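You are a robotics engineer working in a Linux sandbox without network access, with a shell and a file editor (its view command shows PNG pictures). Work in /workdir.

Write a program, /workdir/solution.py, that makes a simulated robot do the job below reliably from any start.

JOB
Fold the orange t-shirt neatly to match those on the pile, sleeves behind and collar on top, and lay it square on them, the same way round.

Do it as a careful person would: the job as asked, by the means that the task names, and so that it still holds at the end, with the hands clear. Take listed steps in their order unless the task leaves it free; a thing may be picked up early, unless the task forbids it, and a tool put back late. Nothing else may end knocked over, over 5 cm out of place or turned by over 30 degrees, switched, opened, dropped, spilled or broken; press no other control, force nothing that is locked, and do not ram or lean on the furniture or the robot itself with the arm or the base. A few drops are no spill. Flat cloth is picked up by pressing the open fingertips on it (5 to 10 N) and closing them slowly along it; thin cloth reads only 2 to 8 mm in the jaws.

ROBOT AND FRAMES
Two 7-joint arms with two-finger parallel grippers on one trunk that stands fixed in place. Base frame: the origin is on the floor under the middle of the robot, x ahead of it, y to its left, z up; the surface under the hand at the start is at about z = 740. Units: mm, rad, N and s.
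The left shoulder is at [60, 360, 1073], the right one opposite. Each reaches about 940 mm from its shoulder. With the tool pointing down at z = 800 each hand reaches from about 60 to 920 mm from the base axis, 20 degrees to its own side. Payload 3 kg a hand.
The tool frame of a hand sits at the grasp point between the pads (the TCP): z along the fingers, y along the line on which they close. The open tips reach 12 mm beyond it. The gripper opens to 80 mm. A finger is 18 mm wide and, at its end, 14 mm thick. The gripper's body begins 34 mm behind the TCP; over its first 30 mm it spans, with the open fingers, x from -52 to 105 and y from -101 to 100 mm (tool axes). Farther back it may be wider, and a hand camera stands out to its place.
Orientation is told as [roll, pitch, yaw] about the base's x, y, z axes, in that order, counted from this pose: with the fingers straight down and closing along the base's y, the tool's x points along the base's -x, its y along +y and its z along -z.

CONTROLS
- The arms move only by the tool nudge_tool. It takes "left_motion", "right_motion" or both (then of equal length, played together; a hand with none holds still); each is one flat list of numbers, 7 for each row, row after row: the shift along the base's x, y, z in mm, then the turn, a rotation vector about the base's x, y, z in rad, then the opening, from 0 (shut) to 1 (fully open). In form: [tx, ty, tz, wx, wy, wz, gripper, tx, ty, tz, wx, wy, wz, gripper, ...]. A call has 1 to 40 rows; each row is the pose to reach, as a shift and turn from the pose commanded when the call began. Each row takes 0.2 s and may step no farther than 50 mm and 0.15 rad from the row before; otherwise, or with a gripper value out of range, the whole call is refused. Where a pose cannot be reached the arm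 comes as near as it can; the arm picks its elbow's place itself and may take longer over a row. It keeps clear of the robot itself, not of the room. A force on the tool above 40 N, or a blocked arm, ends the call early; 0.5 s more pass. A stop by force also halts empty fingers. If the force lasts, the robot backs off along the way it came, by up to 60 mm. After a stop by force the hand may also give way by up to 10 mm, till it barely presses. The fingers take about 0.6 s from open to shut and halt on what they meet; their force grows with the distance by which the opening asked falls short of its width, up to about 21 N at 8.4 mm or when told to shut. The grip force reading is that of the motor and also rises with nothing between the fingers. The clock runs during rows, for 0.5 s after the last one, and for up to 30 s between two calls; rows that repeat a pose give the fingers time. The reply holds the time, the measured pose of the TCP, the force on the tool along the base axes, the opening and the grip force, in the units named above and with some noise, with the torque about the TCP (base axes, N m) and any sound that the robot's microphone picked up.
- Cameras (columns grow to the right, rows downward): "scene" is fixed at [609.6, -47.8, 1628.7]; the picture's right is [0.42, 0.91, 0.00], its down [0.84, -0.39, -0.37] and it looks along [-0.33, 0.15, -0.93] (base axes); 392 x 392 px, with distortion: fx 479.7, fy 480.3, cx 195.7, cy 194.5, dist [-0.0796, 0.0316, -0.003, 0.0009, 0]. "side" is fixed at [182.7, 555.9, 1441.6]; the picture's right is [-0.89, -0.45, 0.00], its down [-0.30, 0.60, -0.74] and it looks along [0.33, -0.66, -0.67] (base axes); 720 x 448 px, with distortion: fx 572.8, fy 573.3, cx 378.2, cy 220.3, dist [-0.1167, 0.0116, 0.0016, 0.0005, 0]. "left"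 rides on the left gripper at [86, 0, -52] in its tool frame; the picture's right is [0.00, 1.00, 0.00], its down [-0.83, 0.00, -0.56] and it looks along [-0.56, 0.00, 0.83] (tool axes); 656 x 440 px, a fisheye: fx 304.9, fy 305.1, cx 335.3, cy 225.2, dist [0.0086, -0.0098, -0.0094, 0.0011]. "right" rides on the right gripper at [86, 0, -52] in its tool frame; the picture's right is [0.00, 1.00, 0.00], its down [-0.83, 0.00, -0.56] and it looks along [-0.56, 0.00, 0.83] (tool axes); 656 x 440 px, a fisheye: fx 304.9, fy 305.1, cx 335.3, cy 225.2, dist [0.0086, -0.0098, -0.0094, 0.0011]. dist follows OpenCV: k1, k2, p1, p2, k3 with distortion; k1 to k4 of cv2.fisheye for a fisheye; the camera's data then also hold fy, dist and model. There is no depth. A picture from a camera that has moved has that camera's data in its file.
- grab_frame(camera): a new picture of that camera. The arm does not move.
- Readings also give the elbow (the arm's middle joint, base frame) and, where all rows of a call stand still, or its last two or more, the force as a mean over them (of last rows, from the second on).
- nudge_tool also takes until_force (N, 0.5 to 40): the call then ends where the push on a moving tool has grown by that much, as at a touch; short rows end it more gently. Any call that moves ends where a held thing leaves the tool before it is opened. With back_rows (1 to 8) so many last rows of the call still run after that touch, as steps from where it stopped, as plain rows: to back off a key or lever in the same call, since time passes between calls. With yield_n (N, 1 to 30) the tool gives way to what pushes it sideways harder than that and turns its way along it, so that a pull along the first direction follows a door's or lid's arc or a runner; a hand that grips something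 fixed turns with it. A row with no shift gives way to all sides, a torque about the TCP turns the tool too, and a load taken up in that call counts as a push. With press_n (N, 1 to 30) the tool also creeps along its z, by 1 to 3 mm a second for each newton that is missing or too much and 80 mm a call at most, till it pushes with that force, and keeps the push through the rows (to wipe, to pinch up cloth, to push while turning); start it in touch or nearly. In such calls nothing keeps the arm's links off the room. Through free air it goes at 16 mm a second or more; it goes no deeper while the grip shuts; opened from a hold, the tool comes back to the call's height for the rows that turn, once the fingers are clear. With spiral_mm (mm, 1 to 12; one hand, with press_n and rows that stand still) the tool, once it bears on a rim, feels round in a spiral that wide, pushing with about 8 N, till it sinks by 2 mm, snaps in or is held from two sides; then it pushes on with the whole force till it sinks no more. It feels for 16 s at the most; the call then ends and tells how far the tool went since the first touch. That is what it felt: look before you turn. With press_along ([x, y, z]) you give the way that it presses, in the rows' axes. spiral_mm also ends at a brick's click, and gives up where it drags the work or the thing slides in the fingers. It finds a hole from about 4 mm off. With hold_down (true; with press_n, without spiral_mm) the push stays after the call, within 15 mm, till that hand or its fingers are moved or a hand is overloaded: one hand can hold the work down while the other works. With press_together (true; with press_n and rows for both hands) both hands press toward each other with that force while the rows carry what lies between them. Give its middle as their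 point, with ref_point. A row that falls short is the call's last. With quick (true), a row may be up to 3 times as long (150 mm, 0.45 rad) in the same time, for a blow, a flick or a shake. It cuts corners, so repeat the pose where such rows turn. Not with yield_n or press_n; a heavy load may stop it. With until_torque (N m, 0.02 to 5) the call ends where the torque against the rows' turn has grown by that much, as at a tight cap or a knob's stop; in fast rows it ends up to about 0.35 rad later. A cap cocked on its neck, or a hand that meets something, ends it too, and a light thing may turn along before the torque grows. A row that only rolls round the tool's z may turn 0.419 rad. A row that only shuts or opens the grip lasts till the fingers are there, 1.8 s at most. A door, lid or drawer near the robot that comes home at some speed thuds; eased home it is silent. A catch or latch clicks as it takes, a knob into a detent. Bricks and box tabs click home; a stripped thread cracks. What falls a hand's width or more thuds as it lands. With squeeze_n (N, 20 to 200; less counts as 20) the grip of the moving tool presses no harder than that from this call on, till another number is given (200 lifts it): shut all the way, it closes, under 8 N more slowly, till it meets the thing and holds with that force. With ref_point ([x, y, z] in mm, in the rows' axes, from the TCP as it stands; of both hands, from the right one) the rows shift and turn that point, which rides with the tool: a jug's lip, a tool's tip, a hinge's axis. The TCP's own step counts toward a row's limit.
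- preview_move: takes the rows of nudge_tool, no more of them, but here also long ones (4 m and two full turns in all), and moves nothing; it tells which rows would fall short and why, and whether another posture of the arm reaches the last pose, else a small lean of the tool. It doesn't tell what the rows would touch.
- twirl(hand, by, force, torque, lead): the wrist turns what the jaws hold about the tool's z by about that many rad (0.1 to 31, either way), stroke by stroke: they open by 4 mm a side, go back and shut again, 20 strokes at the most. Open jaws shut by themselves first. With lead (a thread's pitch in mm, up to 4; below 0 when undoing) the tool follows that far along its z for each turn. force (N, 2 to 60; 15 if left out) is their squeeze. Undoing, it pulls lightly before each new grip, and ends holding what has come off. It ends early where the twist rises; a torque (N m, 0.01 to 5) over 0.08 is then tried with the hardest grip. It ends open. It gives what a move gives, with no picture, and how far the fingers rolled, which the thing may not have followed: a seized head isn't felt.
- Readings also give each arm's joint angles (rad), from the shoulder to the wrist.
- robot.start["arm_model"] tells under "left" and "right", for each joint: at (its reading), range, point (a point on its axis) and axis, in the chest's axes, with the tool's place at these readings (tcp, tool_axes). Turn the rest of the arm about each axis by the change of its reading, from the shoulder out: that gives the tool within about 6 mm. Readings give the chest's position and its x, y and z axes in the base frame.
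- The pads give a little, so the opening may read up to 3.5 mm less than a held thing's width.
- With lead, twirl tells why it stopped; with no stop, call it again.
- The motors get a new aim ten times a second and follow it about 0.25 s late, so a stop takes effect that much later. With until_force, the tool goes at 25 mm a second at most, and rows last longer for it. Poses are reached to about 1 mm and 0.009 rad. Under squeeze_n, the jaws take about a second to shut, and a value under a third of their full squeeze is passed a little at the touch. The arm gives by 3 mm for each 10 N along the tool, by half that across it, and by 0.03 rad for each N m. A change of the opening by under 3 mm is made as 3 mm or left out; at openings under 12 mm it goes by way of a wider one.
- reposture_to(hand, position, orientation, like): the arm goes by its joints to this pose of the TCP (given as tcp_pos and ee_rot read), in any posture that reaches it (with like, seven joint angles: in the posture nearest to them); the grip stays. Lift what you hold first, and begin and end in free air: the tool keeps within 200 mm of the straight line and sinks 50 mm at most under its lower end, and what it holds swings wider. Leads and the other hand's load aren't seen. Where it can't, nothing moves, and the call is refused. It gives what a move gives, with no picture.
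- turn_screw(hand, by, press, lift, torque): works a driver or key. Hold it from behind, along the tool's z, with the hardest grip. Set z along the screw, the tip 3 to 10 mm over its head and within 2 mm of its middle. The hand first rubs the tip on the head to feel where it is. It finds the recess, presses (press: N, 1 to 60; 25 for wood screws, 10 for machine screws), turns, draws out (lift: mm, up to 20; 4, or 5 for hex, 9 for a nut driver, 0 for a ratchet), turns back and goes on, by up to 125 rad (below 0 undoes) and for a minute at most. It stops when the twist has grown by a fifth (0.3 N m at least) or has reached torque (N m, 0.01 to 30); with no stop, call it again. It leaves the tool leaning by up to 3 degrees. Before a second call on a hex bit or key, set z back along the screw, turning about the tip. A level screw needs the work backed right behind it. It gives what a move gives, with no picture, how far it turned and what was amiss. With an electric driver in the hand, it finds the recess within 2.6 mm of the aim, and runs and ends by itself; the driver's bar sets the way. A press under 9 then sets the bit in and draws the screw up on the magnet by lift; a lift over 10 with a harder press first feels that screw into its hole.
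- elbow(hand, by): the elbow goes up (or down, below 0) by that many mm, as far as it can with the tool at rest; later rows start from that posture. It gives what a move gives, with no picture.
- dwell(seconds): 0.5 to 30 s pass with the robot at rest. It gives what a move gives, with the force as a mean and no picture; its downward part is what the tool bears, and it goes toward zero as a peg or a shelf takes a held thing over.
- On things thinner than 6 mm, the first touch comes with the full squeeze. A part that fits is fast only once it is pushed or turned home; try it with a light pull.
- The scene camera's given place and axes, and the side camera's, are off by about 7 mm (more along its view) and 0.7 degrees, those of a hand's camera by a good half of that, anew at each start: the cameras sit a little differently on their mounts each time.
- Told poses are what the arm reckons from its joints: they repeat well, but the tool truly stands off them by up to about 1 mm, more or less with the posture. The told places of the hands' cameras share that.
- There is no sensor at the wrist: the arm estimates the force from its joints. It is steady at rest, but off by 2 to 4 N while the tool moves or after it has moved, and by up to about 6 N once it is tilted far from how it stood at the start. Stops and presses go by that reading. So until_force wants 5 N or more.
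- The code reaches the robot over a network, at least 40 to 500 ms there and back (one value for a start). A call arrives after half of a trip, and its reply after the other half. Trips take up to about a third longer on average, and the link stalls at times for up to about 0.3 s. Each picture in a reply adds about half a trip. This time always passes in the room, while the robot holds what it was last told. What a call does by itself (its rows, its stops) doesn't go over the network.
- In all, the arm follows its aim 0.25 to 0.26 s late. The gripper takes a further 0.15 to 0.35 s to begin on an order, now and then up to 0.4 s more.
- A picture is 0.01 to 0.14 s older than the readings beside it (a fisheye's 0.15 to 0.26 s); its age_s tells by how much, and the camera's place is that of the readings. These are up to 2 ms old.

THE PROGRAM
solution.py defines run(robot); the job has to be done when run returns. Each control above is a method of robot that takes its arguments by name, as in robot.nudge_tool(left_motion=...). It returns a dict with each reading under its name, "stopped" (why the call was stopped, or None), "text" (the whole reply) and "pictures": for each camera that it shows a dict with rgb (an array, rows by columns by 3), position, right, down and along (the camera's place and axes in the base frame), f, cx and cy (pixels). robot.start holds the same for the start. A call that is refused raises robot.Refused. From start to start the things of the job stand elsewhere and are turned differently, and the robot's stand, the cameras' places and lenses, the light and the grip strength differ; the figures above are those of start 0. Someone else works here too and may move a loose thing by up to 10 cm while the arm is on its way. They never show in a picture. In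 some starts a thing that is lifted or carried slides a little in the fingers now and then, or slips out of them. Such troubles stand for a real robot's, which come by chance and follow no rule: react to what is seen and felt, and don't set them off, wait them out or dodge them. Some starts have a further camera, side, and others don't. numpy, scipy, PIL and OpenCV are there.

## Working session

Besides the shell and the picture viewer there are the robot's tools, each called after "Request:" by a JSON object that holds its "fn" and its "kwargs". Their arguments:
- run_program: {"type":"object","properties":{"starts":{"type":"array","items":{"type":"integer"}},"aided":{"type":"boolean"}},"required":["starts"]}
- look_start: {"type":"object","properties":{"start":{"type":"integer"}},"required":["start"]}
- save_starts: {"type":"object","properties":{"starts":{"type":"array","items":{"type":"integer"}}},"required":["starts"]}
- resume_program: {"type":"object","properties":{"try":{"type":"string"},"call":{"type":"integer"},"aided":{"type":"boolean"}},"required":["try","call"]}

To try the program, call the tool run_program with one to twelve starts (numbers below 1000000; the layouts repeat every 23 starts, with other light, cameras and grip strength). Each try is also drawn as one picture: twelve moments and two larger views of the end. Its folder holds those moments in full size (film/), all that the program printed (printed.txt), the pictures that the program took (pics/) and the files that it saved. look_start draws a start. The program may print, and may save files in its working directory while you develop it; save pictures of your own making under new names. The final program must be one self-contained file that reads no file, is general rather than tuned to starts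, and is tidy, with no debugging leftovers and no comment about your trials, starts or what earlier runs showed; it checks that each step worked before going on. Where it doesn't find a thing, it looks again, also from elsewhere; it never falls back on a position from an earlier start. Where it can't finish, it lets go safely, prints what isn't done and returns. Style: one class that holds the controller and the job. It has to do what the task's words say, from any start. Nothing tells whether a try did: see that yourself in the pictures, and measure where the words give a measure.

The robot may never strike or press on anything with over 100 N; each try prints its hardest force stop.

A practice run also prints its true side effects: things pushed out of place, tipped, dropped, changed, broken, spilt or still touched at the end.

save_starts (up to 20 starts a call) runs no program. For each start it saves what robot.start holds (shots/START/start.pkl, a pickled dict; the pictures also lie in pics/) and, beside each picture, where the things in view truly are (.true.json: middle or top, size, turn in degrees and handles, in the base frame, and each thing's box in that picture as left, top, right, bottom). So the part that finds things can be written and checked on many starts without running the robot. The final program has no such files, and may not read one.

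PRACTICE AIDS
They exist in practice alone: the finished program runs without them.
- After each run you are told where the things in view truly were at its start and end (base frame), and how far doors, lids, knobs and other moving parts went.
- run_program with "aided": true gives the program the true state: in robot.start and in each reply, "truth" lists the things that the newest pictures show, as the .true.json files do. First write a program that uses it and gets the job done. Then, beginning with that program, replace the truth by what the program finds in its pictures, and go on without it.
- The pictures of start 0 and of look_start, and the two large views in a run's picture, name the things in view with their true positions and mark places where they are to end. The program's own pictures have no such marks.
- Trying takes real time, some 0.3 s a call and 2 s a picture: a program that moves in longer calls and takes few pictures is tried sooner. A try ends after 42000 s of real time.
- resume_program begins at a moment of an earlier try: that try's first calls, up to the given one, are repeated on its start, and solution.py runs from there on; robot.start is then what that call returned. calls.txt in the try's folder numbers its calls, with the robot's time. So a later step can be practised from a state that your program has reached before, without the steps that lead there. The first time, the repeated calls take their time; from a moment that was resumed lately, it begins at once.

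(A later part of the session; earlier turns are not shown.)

Request:
{"fn": "run_program", "kwargs": {"starts": [0,1,3,11,8,12,17,18,19,22,6,14], "aided": true}}

```text
start 0: the program ran to its end; ended at 123 s after 65 calls; force stops 0; side effects: none; picture: runs/008_start0/film.png
truly, at the start (base frame, mm): orange t-shirt middle [500.0, 109.0, 742.0], its own corners (two of the hem, then the upper outer ends) [[263.0, -50.0, 742.0], [274.0, 283.0, 742.0], [623.0, 358.0, 743.0], [607.0, -147.0, 743.0]], the middle of its top edge [703.0, 103.0, 742.0], 100% lying open; folded blue t-shirt middle [467.0, -339.0, 771.0], turned -69.0 degrees; folded green t-shirt middle [476.0, -331.0, 750.0], turned -71.0 degrees
truly, at the end (base frame, mm): orange t-shirt middle [471.0, -335.0, 797.0], its own corners (two of the hem, then the upper outer ends) [[529.0, -278.0, 791.0], [568.0, -336.0, 788.0], [472.0, -276.0, 820.0], [529.0, -367.0, 797.0]], the middle of its top edge [559.0, -297.0, 783.0], 25% lying open; folded blue t-shirt middle [467.0, -339.0, 771.0], turned -69.0 degrees; folded green t-shirt middle [476.0, -331.0, 750.0], turned -71.0 degrees
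520.8, 112.9, 758.1] r[-8, 0, 88] Fz7.8 w7.7 g4 j[0.5, 0.8, 0.3, 1.8, -0.7, 0.6, -0.3]
#46 grab_frame {'camera': 'right'}
#47 t=106.2 real=2334 rows=12  | r [584.5, 109.3, 1004.0] r[0, 0, 89] Fz-0.9 w7.2 g3 j[0.3, 0.6, 0.6, 1.5, -0.3, 1.2, -0.6]
#48 grab_frame {'camera': 'left'}
#49 grab_frame {'camera': 'right'}
#50 grab_frame {'camera': 'scene'}
   TRUTH {'name': 'orange t-shirt', 'centre': [586.0, 108.0, 921.0], 'corners': [[523.0, 51.0, 991.0], [622.0, 42.0, 835.0], [625.0, 185.0, 833.0], [530.0, 171.0, 986.0]], 'top_z': 1018.0, 'own_corners': [[624.0, 77.0, 825.0], [604.0, 136.0, 819.0], [562.0, 62.0, 893.0], [587.0, 148.0, 885.0]], 'lies_open': 0.1, 'neck': [621.0, 111.0, 809.0]}
#51 t=111.8 real=2447 rows=23  | r [592.7, -290.0, 994.6] r[0, 0, -68] Fz0.1 w6.7 g3 j[0.0, 0.1, 0.1, 2.2, -0.0, 0.9, 1.3]
#52 grab_frame {'camera': 'left'}
#53 grab_frame {'camera': 'right'}
#54 grab_frame {'camera': 'side'}
#55 t=115.8 real=2584 rows=15  | r [404.8, -366.8, 804.8] r[0, 0, -68] Fz2.9 w7.9 g4 j[-0.1, 0.1, 0.0, 2.9, -0.0, 0.1, 1.2]
#56 grab_frame {'camera': 'left'}
#57 grab_frame {'camera': 'right'}
#58 grab_frame {'camera': 'side'}
#59 t=118.0 real=2649 rows=1  | r [404.8, -366.5, 804.4] r[0, 0, -68] Fz1.3 w50.4 g0 j[-0.1, 0.1, 0.0, 2.9, -0.0, 0.1, 1.2]
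#60 t=119.2 real=2673 rows=3  | r [404.6, -366.3, 893.6] r[0, 0, -68] Fz-2.2 w50.4 g0 j[-0.1, -0.3, 0.1, 2.9, 0.0, 0.5, 1.1]
#61 grab_frame {'camera': 'right'}
#62 t=122.1 real=2680 rows=11  | r [479.8, -342.0, 1038.2] r[0, 19, 0] Fz-0.8 w79.9 g0 j[0.1, -0.1, -0.1, 2.3, 0.0, 1.3, 0.0]
#63 grab_frame {'camera': 'right'}
#64 grab_frame {'camera': 'left'}
#65 grab_frame {'camera': 'side'}
   TRUTH {'name': 'orange t-shirt', 'centre': [471.0, -335.0, 797.0], 'corners': [[359.0, -286.0, 808.0], [430.0, -452.0, 812.0], [603.0, -352.0, 787.0], [524.0, -229.0, 783.0]], 'top_z': 830.0, 'own_corners': [[529.0, -278.0, 791.0], [568.0, -336.0, 788.0], [472.0, -276.0, 820.0], [529.0, -367.0, 797.0]], 'lies_open': 0.25, 'neck': [559.0, -297.0, 783.0]}
   TRUTH {'name': 'folded blue t-shirt', 'centre': [467.0, -339.0, 771.0], 'size': [189.0, 229.0, 21.0], 'yaw': -69.0, 'tilt': 0, 'foot_top_z': [761.0, 782.0]}
   TRUTH {'name': 'folded green t-shirt', 'centre': [476.0, -331.0, 750.0], 'size': [189.0, 229.0, 21.0], 'yaw': -71.0, 'tilt': 0, 'foot_top_z': [738.0, 762.0]}
{'origin': [382.3, -374.3], 'angle': 23.4, 'length': 219.9, 'width': 174.8, 'taper': -15.7, 'skew': 1.5, 'collar': 11.7, 'jut': 6.1} [18.00155034 -0.33074556]

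start 1: the program ran to its end; ended at 128 s after 66 calls; force stops 0; side effects: none; picture: runs/008_start1/film.png
truly, at the start (base frame, mm): orange t-shirt middle [594.0, 85.0, 742.0], its own corners (two of the hem, then the upper outer ends) [[388.0, -112.0, 742.0], [342.0, 218.0, 742.0], [672.0, 351.0, 743.0], [743.0, -149.0, 743.0]], the middle of its top edge [795.0, 113.0, 742.0], 100% lying open; folded blue t-shirt middle [568.0, -337.0, 771.0], turned -92.0 degrees; folded green t-shirt middle [578.0, -336.0, 750.0], turned -95.0 degrees
truly, at the end (base frame, mm): orange t-shirt middle [564.0, -341.0, 797.0], its own corners (two of the hem, then the upper outer ends) [[654.0, -307.0, 789.0], [648.0, -392.0, 793.0], [592.0, -286.0, 803.0], [580.0, -403.0, 802.0]], the middle of its top edge [680.0, -348.0, 782.0], 25% lying open; folded blue t-shirt middle [567.0, -337.0, 771.0], turned -92.0 degrees; folded green t-shirt middle [578.0, -336.0, 750.0], turned -95.0 degrees
6  | r [561.4, 85.8, 758.6] r[-8, 0, 99] Fz7.5 w7.9 g14 j[0.4, 0.8, 0.3, 1.7, -0.6, 0.5, -0.6]
#47 grab_frame {'camera': 'right'}
#48 t=108.4 real=2466 rows=12  | r [623.0, 94.2, 1003.2] r[0, 0, 99] Fz-1.1 w7.6 g13 j[0.3, 0.7, 0.5, 1.3, -0.3, 1.2, -0.9]
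#49 grab_frame {'camera': 'left'}
#50 grab_frame {'camera': 'right'}
#51 grab_frame {'camera': 'scene'}
   TRUTH {'name': 'orange t-shirt', 'centre': [626.0, 94.0, 924.0], 'corners': [[575.0, 160.0, 995.0], [583.0, 20.0, 993.0], [684.0, 36.0, 831.0], [660.0, 167.0, 846.0]], 'top_z': 1020.0, 'own_corners': [[654.0, 64.0, 812.0], [644.0, 121.0, 824.0], [623.0, 46.0, 898.0], [614.0, 143.0, 900.0]], 'lies_open': 0.1, 'neck': [647.0, 107.0, 809.0]}
#52 t=115.1 real=2671 rows=28  | r [700.3, -343.5, 992.6] r[0, 0, -91] Fz1.7 w6.8 g9 j[0.1, 0.4, -0.1, 1.8, 0.0, 1.0, 1.6]
#53 grab_frame {'camera': 'left'}
#54 grab_frame {'camera': 'right'}
#55 grab_frame {'camera': 'side'}
#56 t=119.0 real=2774 rows=14  | r [500.3, -339.5, 806.1] r[1, 0, -91] Fz5.5 w7.2 g11 j[0.1, 0.3, -0.1, 2.6, 0.1, 0.3, 1.6]
#57 grab_frame {'camera': 'left'}
#58 grab_frame {'camera': 'right'}
#59 grab_frame {'camera': 'side'}
#60 t=122.2 real=2864 rows=1  | r [500.2, -339.6, 807.8] r[1, 0, -91] Fz0.6 w50.0 g0 j[0.1, 0.3, -0.1, 2.6, 0.1, 0.3, 1.6]
#61 t=123.4 real=2888 rows=3  | r [498.5, -339.2, 893.9] r[0, 0, -91] Fz0.0 w50.0 g0 j[0.2, 0.0, -0.1, 2.6, 0.0, 0.5, 1.6]
#62 grab_frame {'camera': 'right'}
#63 t=127.0 real=2904 rows=14  | r [578.3, -341.2, 1038.7] r[0, 20, 0] Fz-1.0 w79.9 g0 j[0.2, 0.2, -0.1, 1.9, 0.0, 1.4, 0.0]
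#64 grab_frame {'camera': 'right'}
#65 grab_frame {'camera': 'left'}
#66 grab_frame {'camera': 'side'}
   TRUTH {'name': 'orange t-shirt', 'centre': [564.0, -341.0, 797.0], 'corners': [[473.0, -418.0, 800.0], [671.0, -426.0, 781.0], [679.0, -272.0, 790.0], [491.0, -252.0, 813.0]], 'top_z': 837.0, 'own_corners': [[654.0, -307.0, 789.0], [648.0, -392.0, 793.0], [592.0, -286.0, 803.0], [580.0, -403.0, 802.0]], 'lies_open': 0.25, 'neck': [680.0, -348.0, 782.0]}
   TRUTH {'name': 'folded blue t-shirt', 'centre': [567.0, -337.0, 771.0], 'size': [189.0, 229.0, 21.0], 'yaw': -92.0, 'tilt': 0, 'foot_top_z': [761.0, 782.0]}
   TRUTH {'name': 'folded green t-shirt', 'centre': [578.0, -336.0, 750.0], 'size': [189.0, 229.0, 21.0], 'yaw': -95.0, 'tilt': 0, 'foot_top_z': [738.0, 762.0]}
{'origin': [468.8, -338.8], 'angle': -4.5, 'length': 213.5, 'width': 175.6, 'taper': 0.2, 'skew': 1.7, 'collar': 2.1, 'jut': 4.2} [12.31185157 -1.43908395]

start 3: the program crashed; ended at 70 s after 32 calls; force stops 0; side effects: kid tee is still touched; picture: runs/008_start3/film.png
truly, at the start (base frame, mm): orange t-shirt middle [553.0, -1.0, 742.0], its own corners (two of the hem, then the upper outer ends) [[349.0, -201.0, 742.0], [299.0, 129.0, 742.0], [628.0, 266.0, 743.0], [705.0, -233.0, 743.0]], the middle of its top edge [753.0, 30.0, 742.0], 100% lying open; folded blue t-shirt middle [511.0, -443.0, 771.0], turned -101.0 degrees; folded green t-shirt middle [521.0, -445.0, 750.0], turned -104.0 degrees
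truly, at the end (base frame, mm): orange t-shirt middle [547.0, -10.0, 747.0], its own corners (two of the hem, then the upper outer ends) [[340.0, -94.0, 763.0], [326.0, -14.0, 762.0], [662.0, -54.0, 753.0], [646.0, 63.0, 756.0]], the middle of its top edge [745.0, 25.0, 742.0], 51% lying open; folded green t-shirt middle [521.0, -445.0, 750.0], turned -104.0 degrees; folded blue t-shirt middle [511.0, -443.0, 771.0], turned -101.0 degrees
9.2, 'taper': -6.2, 'skew': 0.8, 'collar': 5.8, 'jut': 2.2}
   TRUTH {'name': 'orange t-shirt', 'centre': [549.0, -10.0, 747.0], 'corners': [[309.0, 39.0, 753.0], [337.0, -135.0, 742.0], [753.0, -66.0, 748.0], [734.0, 104.0, 745.0]], 'top_z': 771.0, 'own_corners': [[331.0, -75.0, 758.0], [324.0, -18.0, 771.0], [664.0, -55.0, 753.0], [651.0, 63.0, 755.0]], 'lies_open': 0.53, 'neck': [748.0, 23.0, 742.0]}
   TRUTH {'name': 'folded blue t-shirt', 'centre': [511.0, -443.0, 771.0], 'size': [189.0, 229.0, 21.0], 'yaw': -101.0, 'tilt': 0, 'foot_top_z': [761.0, 782.0]}
   TRUTH {'name': 'folded green t-shirt', 'centre': [521.0, -445.0, 750.0], 'size': [189.0, 229.0, 21.0], 'yaw': -104.0, 'tilt': 0, 'foot_top_z': [738.0, 762.0]}
#28 t=61.6 real=1129 rows=20  | l [333.6, 31.9, 804.0] r[0, 0, -81] Fz3.5 w36.3 g0 j[0.9, 0.2, -0.0, 2.6, -0.0, 0.3, -0.5] | r [354.8, -115.5, 804.6] r[0, 0, 99] Fz0.4 w35.7 g0 j[0.5, 0.2, 0.2, 2.8, -0.2, 0.2, -0.9]
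#29 grab_frame {'camera': 'left'}
   drift left [5.4 1.5] 1.0 258
#30 grab_frame {'camera': 'right'}
   drift right [4.7 1.3] 1.1 284
#31 t=63.2 real=1144 rows=3  | l [339.5, 33.4, 758.5] r[0, 0, -81] Fz4.4 w36.3 g0 j[0.9, 0.4, -0.0, 2.6, -0.0, 0.2, -0.5] | r [359.5, -114.3, 759.5] r[0, 0, 99] Fz2.9 w35.7 g0 j[0.6, 0.4, 0.1, 2.7, -0.3, 0.1, -0.8]
#32 t=70.0 real=1298 rows=26 stopped in row 19 (left hand): the held thing left the tool; the commanded pose is now the measured one | l [349.2, 35.1, 757.0] r[0, 0, -81] Fz4.6 w7.8 g7 j[0.8, 0.4, 0.0, 2.6, -0.0, 0.2, -0.6] | r [369.9, -113.3, 758.0] r[0, 0, 99] Fz2.5 w6.5 g2 j[0.5, 0.4, 0.1, 2.7, -0.3, 0.1, -0.9]
   TEXT ['stopped in row 19 (left hand): the held thing left the tool; the commanded pose is now the measured one']
Traceback (most recent call last):
  File "solution.py", line 577, in run
    mid = j.fold_hem(strip, HEM)
  File "solution.py", line 469, in fold_hem
    self.pinch(grips, strip.outline, 6)
    ~~~~~~~~~~^^^^^^^^^^^^^^^^^^^^^^^^^
  File "solution.py", line 394, in pinch
    self.play(paths, press_n=press)
    ~~~~~~~~~^^^^^^^^^^^^^^^^^^^^^^
  File "solution.py", line 199, in play
    raise Trouble(str(self.reading["stopped"]))
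<run_path>.Trouble: stopped in row 19 (left hand): the held thing left the tool; the commanded pose is now the measured one

start 11: the program crashed; ended at 42 s after 20 calls; force stops 0; side effects: kid tee is still touched; picture: runs/008_start11/film.png
truly, at the start (base frame, mm): orange t-shirt middle [498.0, 36.0, 742.0], its own corners (two of the hem, then the upper outer ends) [[294.0, -164.0, 742.0], [244.0, 166.0, 742.0], [573.0, 303.0, 743.0], [650.0, -196.0, 743.0]], the middle of its top edge [698.0, 67.0, 742.0], 100% lying open; folded blue t-shirt middle [379.0, -379.0, 771.0], turned -89.0 degrees; folded green t-shirt middle [389.0, -375.0, 750.0], turned -91.0 degrees
truly, at the end (base frame, mm): orange t-shirt middle [497.0, 10.0, 744.0], its own corners (two of the hem, then the upper outer ends) [[289.0, -149.0, 742.0], [266.0, 28.0, 757.0], [598.0, -21.0, 751.0], [647.0, -177.0, 741.0]], the middle of its top edge [690.0, 78.0, 742.0], 76% lying open; folded green t-shirt middle [389.0, -375.0, 750.0], turned -91.0 degrees; folded blue t-shirt middle [379.0, -379.0, 771.0], turned -89.0 degrees
97.0, 10.0, 744.0], 'corners': [[253.0, 96.0, 742.0], [288.0, -151.0, 742.0], [645.0, -184.0, 742.0], [697.0, 134.0, 742.0]], 'top_z': 758.0, 'own_corners': [[288.0, -151.0, 742.0], [267.0, 29.0, 757.0], [598.0, -20.0, 751.0], [645.0, -184.0, 742.0]], 'lies_open': 0.76, 'neck': [690.0, 78.0, 742.0]}
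   TRUTH {'name': 'folded blue t-shirt', 'centre': [379.0, -379.0, 771.0], 'size': [189.0, 229.0, 21.0], 'yaw': -89.0, 'tilt': 0, 'foot_top_z': [761.0, 782.0]}
   TRUTH {'name': 'folded green t-shirt', 'centre': [389.0, -375.0, 750.0], 'size': [189.0, 229.0, 21.0], 'yaw': -91.0, 'tilt': 0, 'foot_top_z': [738.0, 762.0]}
#16 t=35.8 real=664 rows=15  | l [305.7, -145.8, 802.2] r[6, 0, 9] Fz-0.6 w28.1 g0 j[0.7, 0.6, 0.4, 2.1, -0.4, 0.7, 1.5] | r [610.1, -179.3, 803.9] r[6, 0, -23] Fz-0.2 w28.4 g0 j[0.2, 0.5, 0.1, 2.1, 0.0, 0.4, 0.6]
#17 grab_frame {'camera': 'left'}
   drift left [0.5 0.8] 0.7 228
#18 grab_frame {'camera': 'right'}
   drift right [9.4 2.2] 3.0 426
#19 t=37.4 real=678 rows=3  | l [306.8, -145.1, 755.1] r[6, 0, 9] Fz2.0 w27.9 g0 j[0.8, 0.7, 0.3, 2.0, -0.4, 0.6, 1.6] | r [619.5, -177.7, 755.3] r[6, 0, -23] Fz2.7 w28.4 g0 j[0.2, 0.7, 0.1, 2.1, 0.0, 0.4, 0.6]
#20 t=41.9 real=781 rows=26 stopped in row 15 (right hand): the held thing left the tool; the commanded pose is now the measured one | l [306.1, -142.1, 754.2] r[5, 0, 9] Fz0.2 w11.0 g1 j[0.8, 0.7, 0.3, 2.1, -0.4, 0.6, 1.6] | r [621.1, -172.6, 754.6] r[6, 0, -23] Fz1.5 w10.8 g0 j[0.2, 0.7, 0.1, 2.1, 0.0, 0.4, 0.6]
   TEXT ['stopped in row 15 (right hand): the held thing left the tool; the commanded pose is now the measured one']
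Traceback (most recent call last):
  File "solution.py", line 575, in run
    j.fold_side(shirt, outline, -1, (w - shirt.creases[1] + w / 2) / 2, B, B)
    ~~~~~~~~~~~^^^^^^^^^^^^^^^^^^^^^^^^^^^^^^^^^^^^^^^^^^^^^^^^^^^^^^^^^^^^^^
  File "solution.py", line 453, in fold_side
    self.pinch(grips, outline, 3)
    ~~~~~~~~~~^^^^^^^^^^^^^^^^^^^
  File "solution.py", line 394, in pinch
    self.play(paths, press_n=press)
    ~~~~~~~~~^^^^^^^^^^^^^^^^^^^^^^
  File "solution.py", line 199, in play
    raise Trouble(str(self.reading["stopped"]))
<run_path>.Trouble: stopped in row 15 (right hand): the held thing left the tool; the commanded pose is now the measured one

start 8: the program crashed; ended at 16 s after 8 calls; force stops 0; side effects: kid tee is still touched; picture: runs/008_start8/film.png
truly, at the start (base frame, mm): orange t-shirt middle [569.0, -68.0, 742.0], its own corners (two of the hem, then the upper outer ends) [[352.0, -253.0, 742.0], [325.0, 79.0, 742.0], [663.0, 192.0, 743.0], [704.0, -311.0, 743.0]], the middle of its top edge [771.0, -52.0, 742.0], 100% lying open; folded blue t-shirt middle [601.0, -464.0, 771.0], turned -65.0 degrees; folded green t-shirt middle [608.0, -458.0, 750.0], turned -68.0 degrees
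truly, at the end (base frame, mm): orange t-shirt middle [570.0, -69.0, 742.0], its own corners (two of the hem, then the upper outer ends) [[352.0, -253.0, 742.0], [327.0, 72.0, 744.0], [668.0, 185.0, 742.0], [704.0, -311.0, 742.0]], the middle of its top edge [771.0, -52.0, 742.0], 100% lying open
])]}
   TRUTH {'name': 'orange t-shirt', 'centre': [569.0, -68.0, 742.0], 'corners': [[325.0, 79.0, 742.0], [352.0, -253.0, 742.0], [704.0, -311.0, 743.0], [663.0, 192.0, 743.0]], 'top_z': 748.0, 'own_corners': [[352.0, -253.0, 742.0], [325.0, 79.0, 742.0], [663.0, 192.0, 743.0], [704.0, -311.0, 743.0]], 'lies_open': 1.0, 'neck': [771.0, -52.0, 742.0]}
   TRUTH {'name': 'folded blue t-shirt', 'centre': [601.0, -464.0, 771.0], 'size': [189.0, 229.0, 21.0], 'yaw': -65.0, 'tilt': 0, 'foot_top_z': [761.0, 782.0]}
   TRUTH {'name': 'folded green t-shirt', 'centre': [608.0, -458.0, 750.0], 'size': [189.0, 229.0, 21.0], 'yaw': -68.0, 'tilt': 0, 'foot_top_z': [738.0, 762.0]}
#4 t=9.3 real=28 rows=25  | l [640.4, 175.3, 807.0] r[-6, 0, 36] Fz-3.3 w28.3 g0 j[0.3, 0.6, 0.0, 2.0, 0.1, 0.4, 0.8] | r [350.9, 73.4, 807.2] r[-6, 0, 5] Fz-0.4 w28.4 g0 j[0.7, 0.4, 0.3, 2.2, -0.4, 0.6, 1.2]
#5 grab_frame {'camera': 'right'}
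   drift right [-4.4  1.1] 0.6 242
#6 grab_frame {'camera': 'left'}
   drift left [-1.8  2.1] 1.1 448
#7 t=11.6 real=48 rows=3  | l [639.2, 176.6, 758.3] r[-6, 0, 36] Fz0.2 w28.3 g0 j[0.3, 0.7, 0.0, 2.0, 0.1, 0.4, 0.8] | r [346.9, 74.5, 757.7] r[-6, 0, 5] Fz1.0 w28.4 g0 j[0.7, 0.6, 0.2, 2.2, -0.4, 0.5, 1.2]
#8 t=15.7 real=205 rows=26 stopped in row 17 (right hand): the held thing left the tool; the commanded pose is now the measured one | l [642.2, 172.6, 754.0] r[-6, 0, 36] Fz1.5 w9.4 g1 j[0.3, 0.7, 0.0, 2.0, 0.1, 0.4, 0.8] | r [346.9, 70.1, 754.1] r[-5, 0, 5] Fz1.0 w8.3 g1 j[0.7, 0.6, 0.2, 2.2, -0.4, 0.5, 1.2]
   TEXT ['stopped in row 17 (right hand): the held thing left the tool; the commanded pose is now the measured one']
Traceback (most recent call last):
  File "solution.py", line 572, in run
    j.fold_side(shirt, outline, 1, [w / 2, w / 2], A, A)
    ~~~~~~~~~~~^^^^^^^^^^^^^^^^^^^^^^^^^^^^^^^^^^^^^^^^^
  File "solution.py", line 453, in fold_side
    self.pinch(grips, outline, 3)
    ~~~~~~~~~~^^^^^^^^^^^^^^^^^^^
  File "solution.py", line 394, in pinch
    self.play(paths, press_n=press)
    ~~~~~~~~~^^^^^^^^^^^^^^^^^^^^^^
  File "solution.py", line 199, in play
    raise Trouble(str(self.reading["stopped"]))
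<run_path>.Trouble: stopped in row 17 (right hand): the held thing left the tool; the commanded pose is now the measured one

start 12: the program ran to its end; ended at 142 s after 65 calls; force stops 0; side effects: none; picture: runs/008_start12/film.png
truly, at the start (base frame, mm): orange t-shirt middle [505.0, 12.0, 742.0], its own corners (two of the hem, then the upper outer ends) [[275.0, -157.0, 742.0], [272.0, 176.0, 742.0], [617.0, 266.0, 743.0], [623.0, -239.0, 743.0]], the middle of its top edge [708.0, 14.0, 742.0], 100% lying open; folded blue t-shirt middle [402.0, -403.0, 771.0], turned -119.0 degrees; folded green t-shirt middle [410.0, -399.0, 750.0], turned -121.0 degrees
truly, at the end (base frame, mm): orange t-shirt middle [412.0, -407.0, 801.0], its own corners (two of the hem, then the upper outer ends) [[515.0, -399.0, 784.0], [449.0, -464.0, 794.0], [456.0, -419.0, 811.0], [428.0, -466.0, 807.0]], the middle of its top edge [491.0, -461.0, 783.0], 24% lying open; folded blue t-shirt middle [401.0, -403.0, 771.0], turned -119.0 degrees; folded green t-shirt middle [410.0, -399.0, 750.0], turned -121.0 degrees
2.5, 8.8, 758.1] r[0, 0, 90] Fz8.2 w7.1 g5 j[0.4, 0.7, 0.2, 2.0, -0.3, 0.5, -0.7]
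#46 grab_frame {'camera': 'right'}
#47 t=117.1 real=2608 rows=12  | r [587.0, 8.5, 1007.8] r[0, 0, 90] Fz-1.3 w6.8 g4 j[0.3, 0.4, 0.4, 1.8, -0.1, 1.0, -0.9]
#48 grab_frame {'camera': 'left'}
#49 grab_frame {'camera': 'right'}
#50 grab_frame {'camera': 'scene'}
   TRUTH {'name': 'orange t-shirt', 'centre': [589.0, 10.0, 912.0], 'corners': [[531.0, -46.0, 977.0], [641.0, -59.0, 830.0], [636.0, 83.0, 836.0], [545.0, 82.0, 981.0]], 'top_z': 1018.0, 'own_corners': [[621.0, -29.0, 814.0], [600.0, 58.0, 819.0], [592.0, 5.0, 870.0], [584.0, 57.0, 876.0]], 'lies_open': 0.1, 'neck': [574.0, 8.0, 796.0]}
#51 t=125.4 real=2757 rows=31  | r [516.7, -464.6, 998.4] r[0, 0, -118] Fz-1.5 w4.2 g26 j[-0.2, -0.1, -0.1, 2.4, -0.0, 0.8, 1.8]
#52 grab_frame {'camera': 'left'}
#53 grab_frame {'camera': 'right'}
#54 grab_frame {'camera': 'side'}
#55 t=132.3 real=2886 rows=15  | r [338.3, -371.1, 805.1] r[0, 0, -118] Fz3.6 w4.2 g25 j[-1.4, -0.5, 1.8, 2.9, 1.4, 0.5, 1.1]
#56 grab_frame {'camera': 'left'}
#57 grab_frame {'camera': 'right'}
#58 grab_frame {'camera': 'side'}
#59 t=135.2 real=2957 rows=1  | r [338.0, -371.2, 804.8] r[0, 0, -118] Fz1.3 w50.0 g0 j[-1.4, -0.5, 1.8, 2.9, 1.4, 0.5, 1.1]
#60 t=136.5 real=2979 rows=3  | r [337.4, -370.5, 894.9] r[0, 0, -118] Fz-0.6 w50.2 g0 j[-0.9, -0.8, 1.1, 3.0, 1.1, 0.9, 1.3]
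#61 grab_frame {'camera': 'right'}
#62 t=141.2 real=2990 rows=18  | r [410.2, -400.0, 1038.6] r[0, 19, 0] Fz0.4 w80.1 g0 j[-0.8, -0.4, 0.7, 2.5, 0.2, 1.4, -0.3]
#63 grab_frame {'camera': 'right'}
#64 grab_frame {'camera': 'left'}
#65 grab_frame {'camera': 'side'}
   TRUTH {'name': 'orange t-shirt', 'centre': [412.0, -407.0, 801.0], 'corners': [[303.0, -443.0, 810.0], [496.0, -519.0, 802.0], [540.0, -379.0, 808.0], [362.0, -313.0, 820.0]], 'top_z': 851.0, 'own_corners': [[515.0, -399.0, 784.0], [449.0, -464.0, 794.0], [456.0, -419.0, 811.0], [428.0, -466.0, 807.0]], 'lies_open': 0.24, 'neck': [491.0, -461.0, 783.0]}
   TRUTH {'name': 'folded blue t-shirt', 'centre': [401.0, -403.0, 771.0], 'size': [189.0, 229.0, 21.0], 'yaw': -119.0, 'tilt': 0, 'foot_top_z': [761.0, 782.0]}
   TRUTH {'name': 'folded green t-shirt', 'centre': [410.0, -399.0, 750.0], 'size': [189.0, 229.0, 21.0], 'yaw': -121.0, 'tilt': 0, 'foot_top_z': [738.0, 762.0]}
{'origin': [319.0, -372.6], 'angle': -23.8, 'length': 221.1, 'width': 169.7, 'taper': 7.9, 'skew': 1.4, 'collar': 8.1, 'jut': 5.0} [ 26.60672768 -10.62875198]

start 17: the program crashed; ended at 17 s after 8 calls; force stops 0; side effects: kid tee is still touched; picture: runs/008_start17/film.png
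truly, at the start (base frame, mm): orange t-shirt middle [542.0, 16.0, 742.0], its own corners (two of the hem, then the upper outer ends) [[377.0, -216.0, 742.0], [269.0, 99.0, 742.0], [569.0, 292.0, 743.0], [732.0, -185.0, 743.0]], the middle of its top edge [734.0, 82.0, 742.0], 100% lying open; folded blue t-shirt middle [376.0, -429.0, 771.0], turned -75.0 degrees; folded green t-shirt middle [386.0, -417.0, 750.0], turned -78.0 degrees
truly, at the end (base frame, mm): orange t-shirt middle [540.0, 19.0, 742.0], its own corners (two of the hem, then the upper outer ends) [[373.0, -213.0, 742.0], [277.0, 81.0, 743.0], [567.0, 275.0, 748.0], [730.0, -183.0, 742.0]], the middle of its top edge [731.0, 84.0, 742.0], 100% lying open
89334])]}
   TRUTH {'name': 'orange t-shirt', 'centre': [542.0, 16.0, 742.0], 'corners': [[269.0, 99.0, 742.0], [377.0, -216.0, 742.0], [732.0, -185.0, 743.0], [569.0, 292.0, 743.0]], 'top_z': 748.0, 'own_corners': [[377.0, -216.0, 742.0], [269.0, 99.0, 742.0], [569.0, 292.0, 743.0], [732.0, -185.0, 743.0]], 'lies_open': 1.0, 'neck': [734.0, 82.0, 742.0]}
   TRUTH {'name': 'folded blue t-shirt', 'centre': [376.0, -429.0, 771.0], 'size': [189.0, 229.0, 21.0], 'yaw': -75.0, 'tilt': 0, 'foot_top_z': [761.0, 782.0]}
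   TRUTH {'name': 'folded green t-shirt', 'centre': [386.0, -417.0, 750.0], 'size': [189.0, 229.0, 21.0], 'yaw': -78.0, 'tilt': 0, 'foot_top_z': [738.0, 762.0]}
#4 t=6.8 real=22 rows=15  | l [545.1, 270.1, 806.8] r[0, 0, 50] Fz0.2 w36.4 g0 j[0.2, 0.4, 0.0, 2.4, -0.0, 0.4, 1.1] | r [284.1, 94.9, 807.1] r[0, 0, 19] Fz1.5 w36.0 g0 j[0.7, 0.4, 0.4, 2.4, -0.4, 0.4, 1.0]
#5 grab_frame {'camera': 'right'}
   drift right [ 7.9 -0.9] 0.6 285
#6 grab_frame {'camera': 'left'}
   drift left [1.3 2.7] 3.4 435
#7 t=8.2 real=37 rows=3  | l [546.8, 272.7, 758.4] r[0, 0, 50] Fz-0.6 w36.4 g0 j[0.2, 0.5, 0.0, 2.4, -0.0, 0.3, 1.1] | r [291.5, 94.9, 758.8] r[0, 0, 19] Fz1.6 w36.0 g0 j[0.8, 0.5, 0.3, 2.3, -0.4, 0.3, 1.1]
#8 t=16.9 real=379 rows=26 stopped in row 21 (right hand): the held thing left the tool; the commanded pose is now the measured one | l [558.0, 264.4, 754.8] r[-1, 0, 50] Fz3.4 w4.7 g1 j[0.2, 0.5, 0.0, 2.3, 0.0, 0.3, 1.1] | r [296.3, 82.8, 754.7] r[0, 0, 19] Fz3.7 w3.8 g22 j[0.8, 0.5, 0.3, 2.3, -0.5, 0.3, 1.1]
   TEXT ['stopped in row 21 (right hand): the held thing left the tool; the commanded pose is now the measured one']
Traceback (most recent call last):
  File "solution.py", line 572, in run
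    j.fold_side(shirt, outline, 1, [w / 2, w / 2], A, A)
    ~~~~~~~~~~~^^^^^^^^^^^^^^^^^^^^^^^^^^^^^^^^^^^^^^^^^
  File "solution.py", line 453, in fold_side
    self.pinch(grips, outline, 3)
    ~~~~~~~~~~^^^^^^^^^^^^^^^^^^^
  File "solution.py", line 394, in pinch
    self.play(paths, press_n=press)
    ~~~~~~~~~^^^^^^^^^^^^^^^^^^^^^^
  File "solution.py", line 199, in play
    raise Trouble(str(self.reading["stopped"]))
<run_path>.Trouble: stopped in row 21 (right hand): the held thing left the tool; the commanded pose is now the measured one

start 18: the program crashed; ended at 35 s after 16 calls; force stops 0; side effects: none; picture: runs/008_start18/film.png
truly, at the start (base frame, mm): orange t-shirt middle [573.0, -57.0, 742.0], its own corners (two of the hem, then the upper outer ends) [[367.0, -254.0, 742.0], [320.0, 75.0, 742.0], [651.0, 209.0, 743.0], [722.0, -291.0, 743.0]], the middle of its top edge [774.0, -28.0, 742.0], 100% lying open; folded blue t-shirt middle [605.0, -445.0, 771.0], turned -92.0 degrees; folded green t-shirt middle [615.0, -444.0, 750.0], turned -95.0 degrees
truly, at the end (base frame, mm): orange t-shirt middle [575.0, -85.0, 744.0], its own corners (two of the hem, then the upper outer ends) [[365.0, -249.0, 742.0], [343.0, -64.0, 758.0], [691.0, -97.0, 750.0], [720.0, -287.0, 742.0]], the middle of its top edge [771.0, -24.0, 742.0], 79% lying open; folded green t-shirt middle [615.0, -444.0, 750.0], turned -95.0 degrees; folded blue t-shirt middle [605.0, -445.0, 771.0], turned -92.0 degrees
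r[0, 10, 0] Fz-0.2 w79.8 g0 j[0.6, 0.2, 0.1, 1.5, 0.1, 1.5, 0.7] | r [518.3, -385.4, 976.5] r[0, 0, 0] Fz0.1 w79.5 g0 j[-0.1, -0.1, 0.1, 2.5, 0.0, 0.8, -0.1]
#15 grab_frame {'camera': 'left'}
{'origin': [348.4, -90.2], 'angle': 7.8, 'scale': 0.994, 'creases': {1: [85.0, 92.0]}, 'misfit': 1.8, 'jut': 1.8}
   TRUTH {'name': 'orange t-shirt', 'centre': [575.0, -85.0, 744.0], 'corners': [[330.0, -1.0, 753.0], [365.0, -249.0, 742.0], [720.0, -287.0, 742.0], [750.0, 62.0, 752.0]], 'top_z': 760.0, 'own_corners': [[365.0, -249.0, 742.0], [343.0, -64.0, 758.0], [691.0, -97.0, 750.0], [720.0, -287.0, 742.0]], 'lies_open': 0.79, 'neck': [771.0, -24.0, 742.0]}
   TRUTH {'name': 'folded blue t-shirt', 'centre': [605.0, -445.0, 771.0], 'size': [189.0, 229.0, 21.0], 'yaw': -92.0, 'tilt': 0, 'foot_top_z': [761.0, 782.0]}
   TRUTH {'name': 'folded green t-shirt', 'centre': [615.0, -444.0, 750.0], 'size': [189.0, 229.0, 21.0], 'yaw': -95.0, 'tilt': 0, 'foot_top_z': [738.0, 762.0]}
#16 t=35.2 real=605 rows=15  | l [467.7, -120.6, 1040.3] r[4, 4, 4] Fz1.3 w27.9 g0 j[0.7, 0.3, 0.2, 1.7, -0.0, 1.2, 1.0] | r [698.1, -284.5, 803.7] r[4, 0, -16] Fz0.1 w27.6 g0 j[0.0, 0.7, 0.1, 1.9, -0.0, 0.6, 0.4]
   TEXT ['left hand out of reach, approached as far as the arm can: row 9 (row 9: the arm would meet the other arm; short by 29.0 mm and 0.017 rad)']
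Traceback (most recent call last):
  File "solution.py", line 575, in run
    j.fold_side(shirt, outline, -1, (w - shirt.creases[1] + w / 2) / 2, B, B)
    ~~~~~~~~~~~^^^^^^^^^^^^^^^^^^^^^^^^^^^^^^^^^^^^^^^^^^^^^^^^^^^^^^^^^^^^^^
  File "solution.py", line 453, in fold_side
    self.pinch(grips, outline, 3)
    ~~~~~~~~~~^^^^^^^^^^^^^^^^^^^
  File "solution.py", line 380, in pinch
    self.go(hop=20, **{hand: over(grip, 55) for hand, grip in grips.items()})
    ~~~~~~~^^^^^^^^^^^^^^^^^^^^^^^^^^^^^^^^^^^^^^^^^^^^^^^^^^^^^^^^^^^^^^^^^^
  File "solution.py", line 251, in go
    self.follow({hand: curve(hand) for hand in goals}, step)
    ~~~~~~~~~~~^^^^^^^^^^^^^^^^^^^^^^^^^^^^^^^^^^^^^^^^^^^^^
  File "solution.py", line 217, in follow
    return self.play(paths)
           ~~~~~~~~~^^^^^^^
  File "solution.py", line 201, in play
    raise Trouble("a hand fell short of its place")
<run_path>.Trouble: a hand fell short of its place

start 19: the program crashed; ended at 50 s after 20 calls; force stops 0; side effects: kid tee is still touched; picture: runs/008_start19/film.png
truly, at the start (base frame, mm): orange t-shirt middle [503.0, 24.0, 742.0], its own corners (two of the hem, then the upper outer ends) [[291.0, -167.0, 742.0], [255.0, 164.0, 742.0], [590.0, 287.0, 743.0], [645.0, -215.0, 743.0]], the middle of its top edge [705.0, 46.0, 742.0], 100% lying open; folded blue t-shirt middle [529.0, -427.0, 771.0], turned -58.0 degrees; folded green t-shirt middle [534.0, -421.0, 750.0], turned -61.0 degrees
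truly, at the end (base frame, mm): orange t-shirt middle [504.0, -9.0, 745.0], its own corners (two of the hem, then the upper outer ends) [[287.0, -141.0, 741.0], [275.0, 26.0, 769.0], [614.0, -32.0, 754.0], [650.0, -191.0, 746.0]], the middle of its top edge [700.0, 48.0, 742.0], 74% lying open; folded green t-shirt middle [534.0, -421.0, 750.0], turned -61.0 degrees; folded blue t-shirt middle [529.0, -427.0, 771.0], turned -58.0 degrees
, -8.0, 744.0], 'corners': [[263.0, 62.0, 743.0], [290.0, -161.0, 742.0], [642.0, -211.0, 742.0], [687.0, 130.0, 747.0]], 'top_z': 768.0, 'own_corners': [[290.0, -161.0, 742.0], [276.0, 25.0, 768.0], [614.0, -31.0, 754.0], [642.0, -211.0, 742.0]], 'lies_open': 0.76, 'neck': [700.0, 50.0, 742.0]}
   TRUTH {'name': 'folded blue t-shirt', 'centre': [529.0, -427.0, 771.0], 'size': [189.0, 229.0, 21.0], 'yaw': -58.0, 'tilt': 0, 'foot_top_z': [761.0, 782.0]}
   TRUTH {'name': 'folded green t-shirt', 'centre': [534.0, -421.0, 750.0], 'size': [189.0, 229.0, 21.0], 'yaw': -61.0, 'tilt': 0, 'foot_top_z': [738.0, 762.0]}
#16 t=39.1 real=709 rows=15  | l [310.7, -132.8, 804.4] r[0, 0, 6] Fz2.7 w27.9 g0 j[0.7, 0.5, 0.4, 2.2, -0.4, 0.5, 1.4] | r [625.0, -179.5, 807.2] r[0, 0, -25] Fz-0.9 w28.3 g0 j[0.3, 0.6, 0.1, 2.0, -0.0, 0.5, 0.8]
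#17 grab_frame {'camera': 'left'}
   drift left [-4.3 -2.7] 0.7 294
#18 grab_frame {'camera': 'right'}
   drift right [-2.5 -4.5] 0.9 475
#19 t=41.8 real=725 rows=3  | l [306.5, -135.8, 755.7] r[0, 0, 6] Fz3.7 w27.9 g0 j[0.8, 0.6, 0.3, 2.1, -0.4, 0.4, 1.5] | r [622.7, -184.7, 758.3] r[0, 0, -25] Fz1.3 w28.3 g0 j[0.3, 0.7, 0.0, 2.0, -0.1, 0.5, 0.8]
#20 t=49.8 real=939 rows=26 stopped in row 21 (right hand): the held thing left the tool; the commanded pose is now the measured one | l [305.0, -126.7, 755.2] r[0, 0, 6] Fz3.7 w4.9 g6 j[0.8, 0.6, 0.3, 2.2, -0.4, 0.4, 1.5] | r [628.5, -176.1, 755.5] r[0, 0, -25] Fz0.9 w4.8 g5 j[0.3, 0.7, 0.0, 2.0, -0.1, 0.5, 0.8]
   TEXT ['stopped in row 21 (right hand): the held thing left the tool; the commanded pose is now the measured one']
Traceback (most recent call last):
  File "solution.py", line 575, in run
    j.fold_side(shirt, outline, -1, (w - shirt.creases[1] + w / 2) / 2, B, B)
    ~~~~~~~~~~~^^^^^^^^^^^^^^^^^^^^^^^^^^^^^^^^^^^^^^^^^^^^^^^^^^^^^^^^^^^^^^
  File "solution.py", line 453, in fold_side
    self.pinch(grips, outline, 3)
    ~~~~~~~~~~^^^^^^^^^^^^^^^^^^^
  File "solution.py", line 394, in pinch
    self.play(paths, press_n=press)
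    ~~~~~~~~~^^^^^^^^^^^^^^^^^^^^^^
  File "solution.py", line 199, in play
    raise Trouble(str(self.reading["stopped"]))
<run_path>.Trouble: stopped in row 21 (right hand): the held thing left the tool; the commanded pose is now the measured one

start 22: the program crashed; ended at 74 s after 32 calls; force stops 0; side effects: kid tee is still touched; picture: runs/008_start22/film.png
truly, at the start (base frame, mm): orange t-shirt middle [552.0, 154.0, 742.0], its own corners (two of the hem, then the upper outer ends) [[312.0, 0.0, 742.0], [330.0, 333.0, 742.0], [681.0, 399.0, 743.0], [653.0, -105.0, 743.0]], the middle of its top edge [755.0, 142.0, 742.0], 100% lying open; folded blue t-shirt middle [567.0, -346.0, 771.0], turned -100.0 degrees; folded green t-shirt middle [577.0, -348.0, 750.0], turned -103.0 degrees
truly, at the end (base frame, mm): orange t-shirt middle [542.0, 150.0, 747.0], its own corners (two of the hem, then the upper outer ends) [[328.0, 122.0, 760.0], [335.0, 180.0, 770.0], [650.0, 82.0, 745.0], [659.0, 187.0, 755.0]], the middle of its top edge [742.0, 144.0, 742.0], 51% lying open
8, 'taper': 1.2, 'skew': 1.2, 'collar': 3.7, 'jut': 1.8}
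   TRUTH {'name': 'orange t-shirt', 'centre': [545.0, 151.0, 747.0], 'corners': [[311.0, 77.0, 744.0], [734.0, 56.0, 745.0], [748.0, 229.0, 744.0], [323.0, 249.0, 751.0]], 'top_z': 765.0, 'own_corners': [[319.0, 135.0, 756.0], [331.0, 172.0, 760.0], [654.0, 84.0, 745.0], [662.0, 188.0, 755.0]], 'lies_open': 0.53, 'neck': [746.0, 147.0, 742.0]}
   TRUTH {'name': 'folded blue t-shirt', 'centre': [567.0, -346.0, 771.0], 'size': [189.0, 229.0, 21.0], 'yaw': -100.0, 'tilt': 0, 'foot_top_z': [761.0, 782.0]}
   TRUTH {'name': 'folded green t-shirt', 'centre': [577.0, -348.0, 750.0], 'size': [189.0, 229.0, 21.0], 'yaw': -103.0, 'tilt': 0, 'foot_top_z': [738.0, 762.0]}
#28 t=65.1 real=1172 rows=18  | l [328.6, 235.6, 803.2] r[-1, 0, -93] Fz0.4 w37.7 g0 j[0.2, 0.0, 0.2, 3.0, -0.0, 0.1, -1.2] | r [318.8, 86.7, 806.9] r[0, 0, 87] Fz-0.5 w38.3 g0 j[0.7, 0.4, 0.3, 2.3, -0.3, 0.4, -0.3]
#29 grab_frame {'camera': 'left'}
   drift left [2.8 1.7] 1.9 304
#30 grab_frame {'camera': 'right'}
   drift right [9.4 3.2] 0.8 299
#31 t=66.8 real=1185 rows=3  | l [331.5, 237.3, 757.3] r[0, 0, -93] Fz-0.5 w37.7 g0 j[0.4, 0.3, -0.1, 3.0, -0.3, -0.1, -1.0] | r [327.6, 89.8, 761.3] r[0, 0, 87] Fz1.2 w38.4 g0 j[0.8, 0.6, 0.2, 2.3, -0.4, 0.4, -0.2]
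#32 t=73.6 real=1331 rows=26 stopped in row 21 (left hand): the held thing left the tool; the commanded pose is now the measured one | l [346.1, 237.1, 754.7] r[1, 0, -93] Fz2.1 w5.2 g3 j[0.4, 0.3, -0.1, 2.9, -0.3, -0.1, -1.0] | r [341.3, 90.3, 756.8] r[-1, -1, 87] Fz2.4 w6.7 g9 j[0.7, 0.6, 0.2, 2.2, -0.4, 0.3, -0.2]
   TEXT ['stopped in row 21 (left hand): the held thing left the tool; the commanded pose is now the measured one']
Traceback (most recent call last):
  File "solution.py", line 577, in run
    mid = j.fold_hem(strip, HEM)
  File "solution.py", line 469, in fold_hem
    self.pinch(grips, strip.outline, 6)
    ~~~~~~~~~~^^^^^^^^^^^^^^^^^^^^^^^^^
  File "solution.py", line 394, in pinch
    self.play(paths, press_n=press)
    ~~~~~~~~~^^^^^^^^^^^^^^^^^^^^^^
  File "solution.py", line 199, in play
    raise Trouble(str(self.reading["stopped"]))
<run_path>.Trouble: stopped in row 21 (left hand): the held thing left the tool; the commanded pose is now the measured one

start 6: the program ran to its end; ended at 149 s after 71 calls; force stops 0; side effects: none; picture: runs/008_start6/film.png
truly, at the start (base frame, mm): orange t-shirt middle [549.0, 120.0, 742.0], its own corners (two of the hem, then the upper outer ends) [[316.0, -44.0, 742.0], [319.0, 289.0, 742.0], [666.0, 372.0, 743.0], [662.0, -133.0, 743.0]], the middle of its top edge [752.0, 118.0, 742.0], 100% lying open; folded blue t-shirt middle [399.0, -344.0, 771.0], turned -78.0 degrees; folded green t-shirt middle [410.0, -332.0, 750.0], turned -81.0 degrees
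truly, at the end (base frame, mm): orange t-shirt middle [388.0, -349.0, 797.0], its own corners (two of the hem, then the upper outer ends) [[485.0, -283.0, 788.0], [491.0, -376.0, 790.0], [395.0, -282.0, 808.0], [419.0, -402.0, 799.0]], the middle of its top edge [503.0, -335.0, 783.0], 25% lying open; folded blue t-shirt middle [399.0, -344.0, 771.0], turned -78.0 degrees; folded green t-shirt middle [410.0, -332.0, 750.0], turned -81.0 degrees
71.8, 112.6, 759.5] r[-10, 0, 89] Fz7.6 w8.8 g22 j[0.5, 0.9, 0.3, 1.6, -0.6, 0.6, -0.4]
#52 grab_frame {'camera': 'right'}
#53 t=127.2 real=2774 rows=11  | r [628.1, 111.2, 987.0] r[0, 0, 89] Fz-0.4 w8.8 g22 j[0.4, 0.7, 0.5, 1.3, -0.3, 1.2, -0.7]
#54 grab_frame {'camera': 'left'}
#55 grab_frame {'camera': 'right'}
#56 grab_frame {'camera': 'scene'}
   TRUTH {'name': 'orange t-shirt', 'centre': [630.0, 106.0, 922.0], 'corners': [[581.0, 171.0, 991.0], [578.0, 41.0, 985.0], [682.0, 40.0, 831.0], [673.0, 178.0, 831.0]], 'top_z': 1012.0, 'own_corners': [[656.0, 75.0, 811.0], [636.0, 134.0, 815.0], [611.0, 44.0, 908.0], [632.0, 160.0, 900.0]], 'lies_open': 0.1, 'neck': [634.0, 111.0, 806.0]}
#57 t=133.9 real=3062 rows=24  | r [530.3, -315.4, 976.3] r[0, 0, -76] Fz0.6 w8.5 g21 j[0.0, -0.1, 0.1, 2.4, 0.0, 0.8, 1.4]
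#58 grab_frame {'camera': 'left'}
#59 grab_frame {'camera': 'right'}
#60 grab_frame {'camera': 'side'}
#61 t=140.3 real=3268 rows=14  | r [345.7, -358.8, 806.8] r[1, 0, -77] Fz5.1 w8.6 g21 j[-1.3, -0.6, 1.8, 2.9, 1.5, 0.6, 0.4]
#62 grab_frame {'camera': 'left'}
#63 grab_frame {'camera': 'right'}
#64 grab_frame {'camera': 'side'}
#65 t=143.6 real=3390 rows=1  | r [345.8, -358.8, 807.8] r[1, 0, -77] Fz0.5 w50.2 g0 j[-1.3, -0.6, 1.7, 2.9, 1.5, 0.6, 0.4]
#66 t=144.8 real=3416 rows=3  | r [345.5, -358.0, 895.6] r[0, 0, -77] Fz-0.7 w50.3 g0 j[-0.9, -0.9, 1.2, 3.0, 1.1, 0.9, 0.6]
#67 grab_frame {'camera': 'right'}
#68 t=148.1 real=3432 rows=12  | r [410.9, -346.8, 1039.2] r[0, 19, 1] Fz1.4 w80.0 g0 j[-0.9, -0.6, 0.9, 2.5, 0.4, 1.4, -0.3]
#69 grab_frame {'camera': 'right'}
#70 grab_frame {'camera': 'left'}
#71 grab_frame {'camera': 'side'}
   TRUTH {'name': 'orange t-shirt', 'centre': [388.0, -349.0, 797.0], 'corners': [[296.0, -274.0, 811.0], [314.0, -446.0, 803.0], [518.0, -395.0, 784.0], [487.0, -265.0, 793.0]], 'top_z': 825.0, 'own_corners': [[485.0, -283.0, 788.0], [491.0, -376.0, 790.0], [395.0, -282.0, 808.0], [419.0, -402.0, 799.0]], 'lies_open': 0.25, 'neck': [503.0, -335.0, 783.0]}
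   TRUTH {'name': 'folded blue t-shirt', 'centre': [399.0, -344.0, 771.0], 'size': [189.0, 229.0, 21.0], 'yaw': -78.0, 'tilt': 0, 'foot_top_z': [761.0, 782.0]}
   TRUTH {'name': 'folded green t-shirt', 'centre': [410.0, -332.0, 750.0], 'size': [189.0, 229.0, 21.0], 'yaw': -81.0, 'tilt': 0, 'foot_top_z': [738.0, 762.0]}
{'origin': [297.2, -367.7], 'angle': 9.9, 'length': 218.1, 'width': 172.6, 'taper': -22.1, 'skew': 3.9, 'collar': -5.8, 'jut': 4.0} [5.0818209  1.99238862]

start 14: the program crashed; ended at 69 s after 32 calls; force stops 1, the hardest at 46 N; side effects: kid tee is still touched; picture: runs/008_start14/film.png
truly, at the start (base frame, mm): orange t-shirt middle [501.0, -34.0, 742.0], its own corners (two of the hem, then the upper outer ends) [[310.0, -246.0, 742.0], [240.0, 80.0, 742.0], [560.0, 236.0, 743.0], [666.0, -257.0, 743.0]], the middle of its top edge [699.0, 8.0, 742.0], 100% lying open; folded blue t-shirt middle [415.0, -462.0, 771.0], turned -85.0 degrees; folded green t-shirt middle [427.0, -455.0, 750.0], turned -87.0 degrees
truly, at the end (base frame, mm): orange t-shirt middle [496.0, -38.0, 748.0], its own corners (two of the hem, then the upper outer ends) [[287.0, -138.0, 767.0], [270.0, -32.0, 770.0], [624.0, -58.0, 755.0], [591.0, 44.0, 760.0]], the middle of its top edge [691.0, 6.0, 742.0], 50% lying open; folded green t-shirt middle [427.0, -455.0, 750.0], turned -87.0 degrees; folded blue t-shirt middle [415.0, -462.0, 771.0], turned -85.0 degrees
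op_z': 771.0, 'own_corners': [[288.0, -140.0, 767.0], [270.0, -32.0, 770.0], [624.0, -58.0, 755.0], [591.0, 44.0, 760.0]], 'lies_open': 0.5, 'neck': [691.0, 6.0, 742.0]}
   TRUTH {'name': 'folded blue t-shirt', 'centre': [415.0, -462.0, 771.0], 'size': [189.0, 229.0, 21.0], 'yaw': -85.0, 'tilt': 0, 'foot_top_z': [761.0, 782.0]}
   TRUTH {'name': 'folded green t-shirt', 'centre': [427.0, -455.0, 750.0], 'size': [189.0, 229.0, 21.0], 'yaw': -87.0, 'tilt': 0, 'foot_top_z': [738.0, 762.0]}
#28 t=64.2 real=1229 rows=20  | l [272.4, -10.1, 807.1] r[12, 0, -78] Fz-0.7 w38.2 g0 j[0.6, 0.3, 0.4, 2.6, -0.9, 0.4, 0.5] | r [301.4, -155.7, 803.6] r[-7, 3, 102] Fz0.6 w38.3 g0 j[-1.5, -0.1, 2.2, 3.0, -0.2, -0.0, -0.9]
#29 grab_frame {'camera': 'left'}
   drift left [-2.1 -2.5] 2.5 228
#30 grab_frame {'camera': 'right'}
   drift right [ 0.2 -2.3] 1.5 246
#31 t=66.2 real=1246 rows=3  | l [270.7, -13.3, 761.3] r[12, 0, -78] Fz0.4 w38.2 g0 j[0.6, 0.4, 0.4, 2.5, -1.2, 0.4, 0.7] | r [301.3, -157.2, 758.3] r[-12, 0, 102] Fz11.6 w38.3 g0 j[-1.8, -0.4, 2.5, 3.0, -0.3, -0.4, -0.7]
#32 t=69.0 real=1295 rows=26 stopped in row 8 (right hand): the force on the tool passed its limit at 46 N (the readings are from after the stop); the commanded pose is now the measured one | l [272.2, -12.7, 757.9] r[12, 0, -78] Fz-0.2 w28.1 g0 j[0.6, 0.4, 0.3, 2.5, -1.2, 0.4, 0.7] | r [303.4, -157.4, 757.2] r[-11, 0, 102] Fz-0.3 w27.7 g0 j[-1.8, -0.4, 2.5, 3.0, -0.4, -0.4, -0.7]
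   TEXT ['stops so far: 1, the hardest at 46 N', 'stopped in row 8 (right hand): the force on the tool passed its limit at 46 N (the readings are from after the stop); the commanded pose is now the measured one']
Traceback (most recent call last):
  File "solution.py", line 577, in run
    mid = j.fold_hem(strip, HEM)
  File "solution.py", line 469, in fold_hem
    self.pinch(grips, strip.outline, 6)
    ~~~~~~~~~~^^^^^^^^^^^^^^^^^^^^^^^^^
  File "solution.py", line 394, in pinch
    self.play(paths, press_n=press)
    ~~~~~~~~~^^^^^^^^^^^^^^^^^^^^^^
  File "solution.py", line 199, in play
    raise Trouble(str(self.reading["stopped"]))
<run_path>.Trouble: stopped in row 8 (right hand): the force on the tool passed its limit at 46 N (the readings are from after the stop); the commanded pose is now the measured one
```

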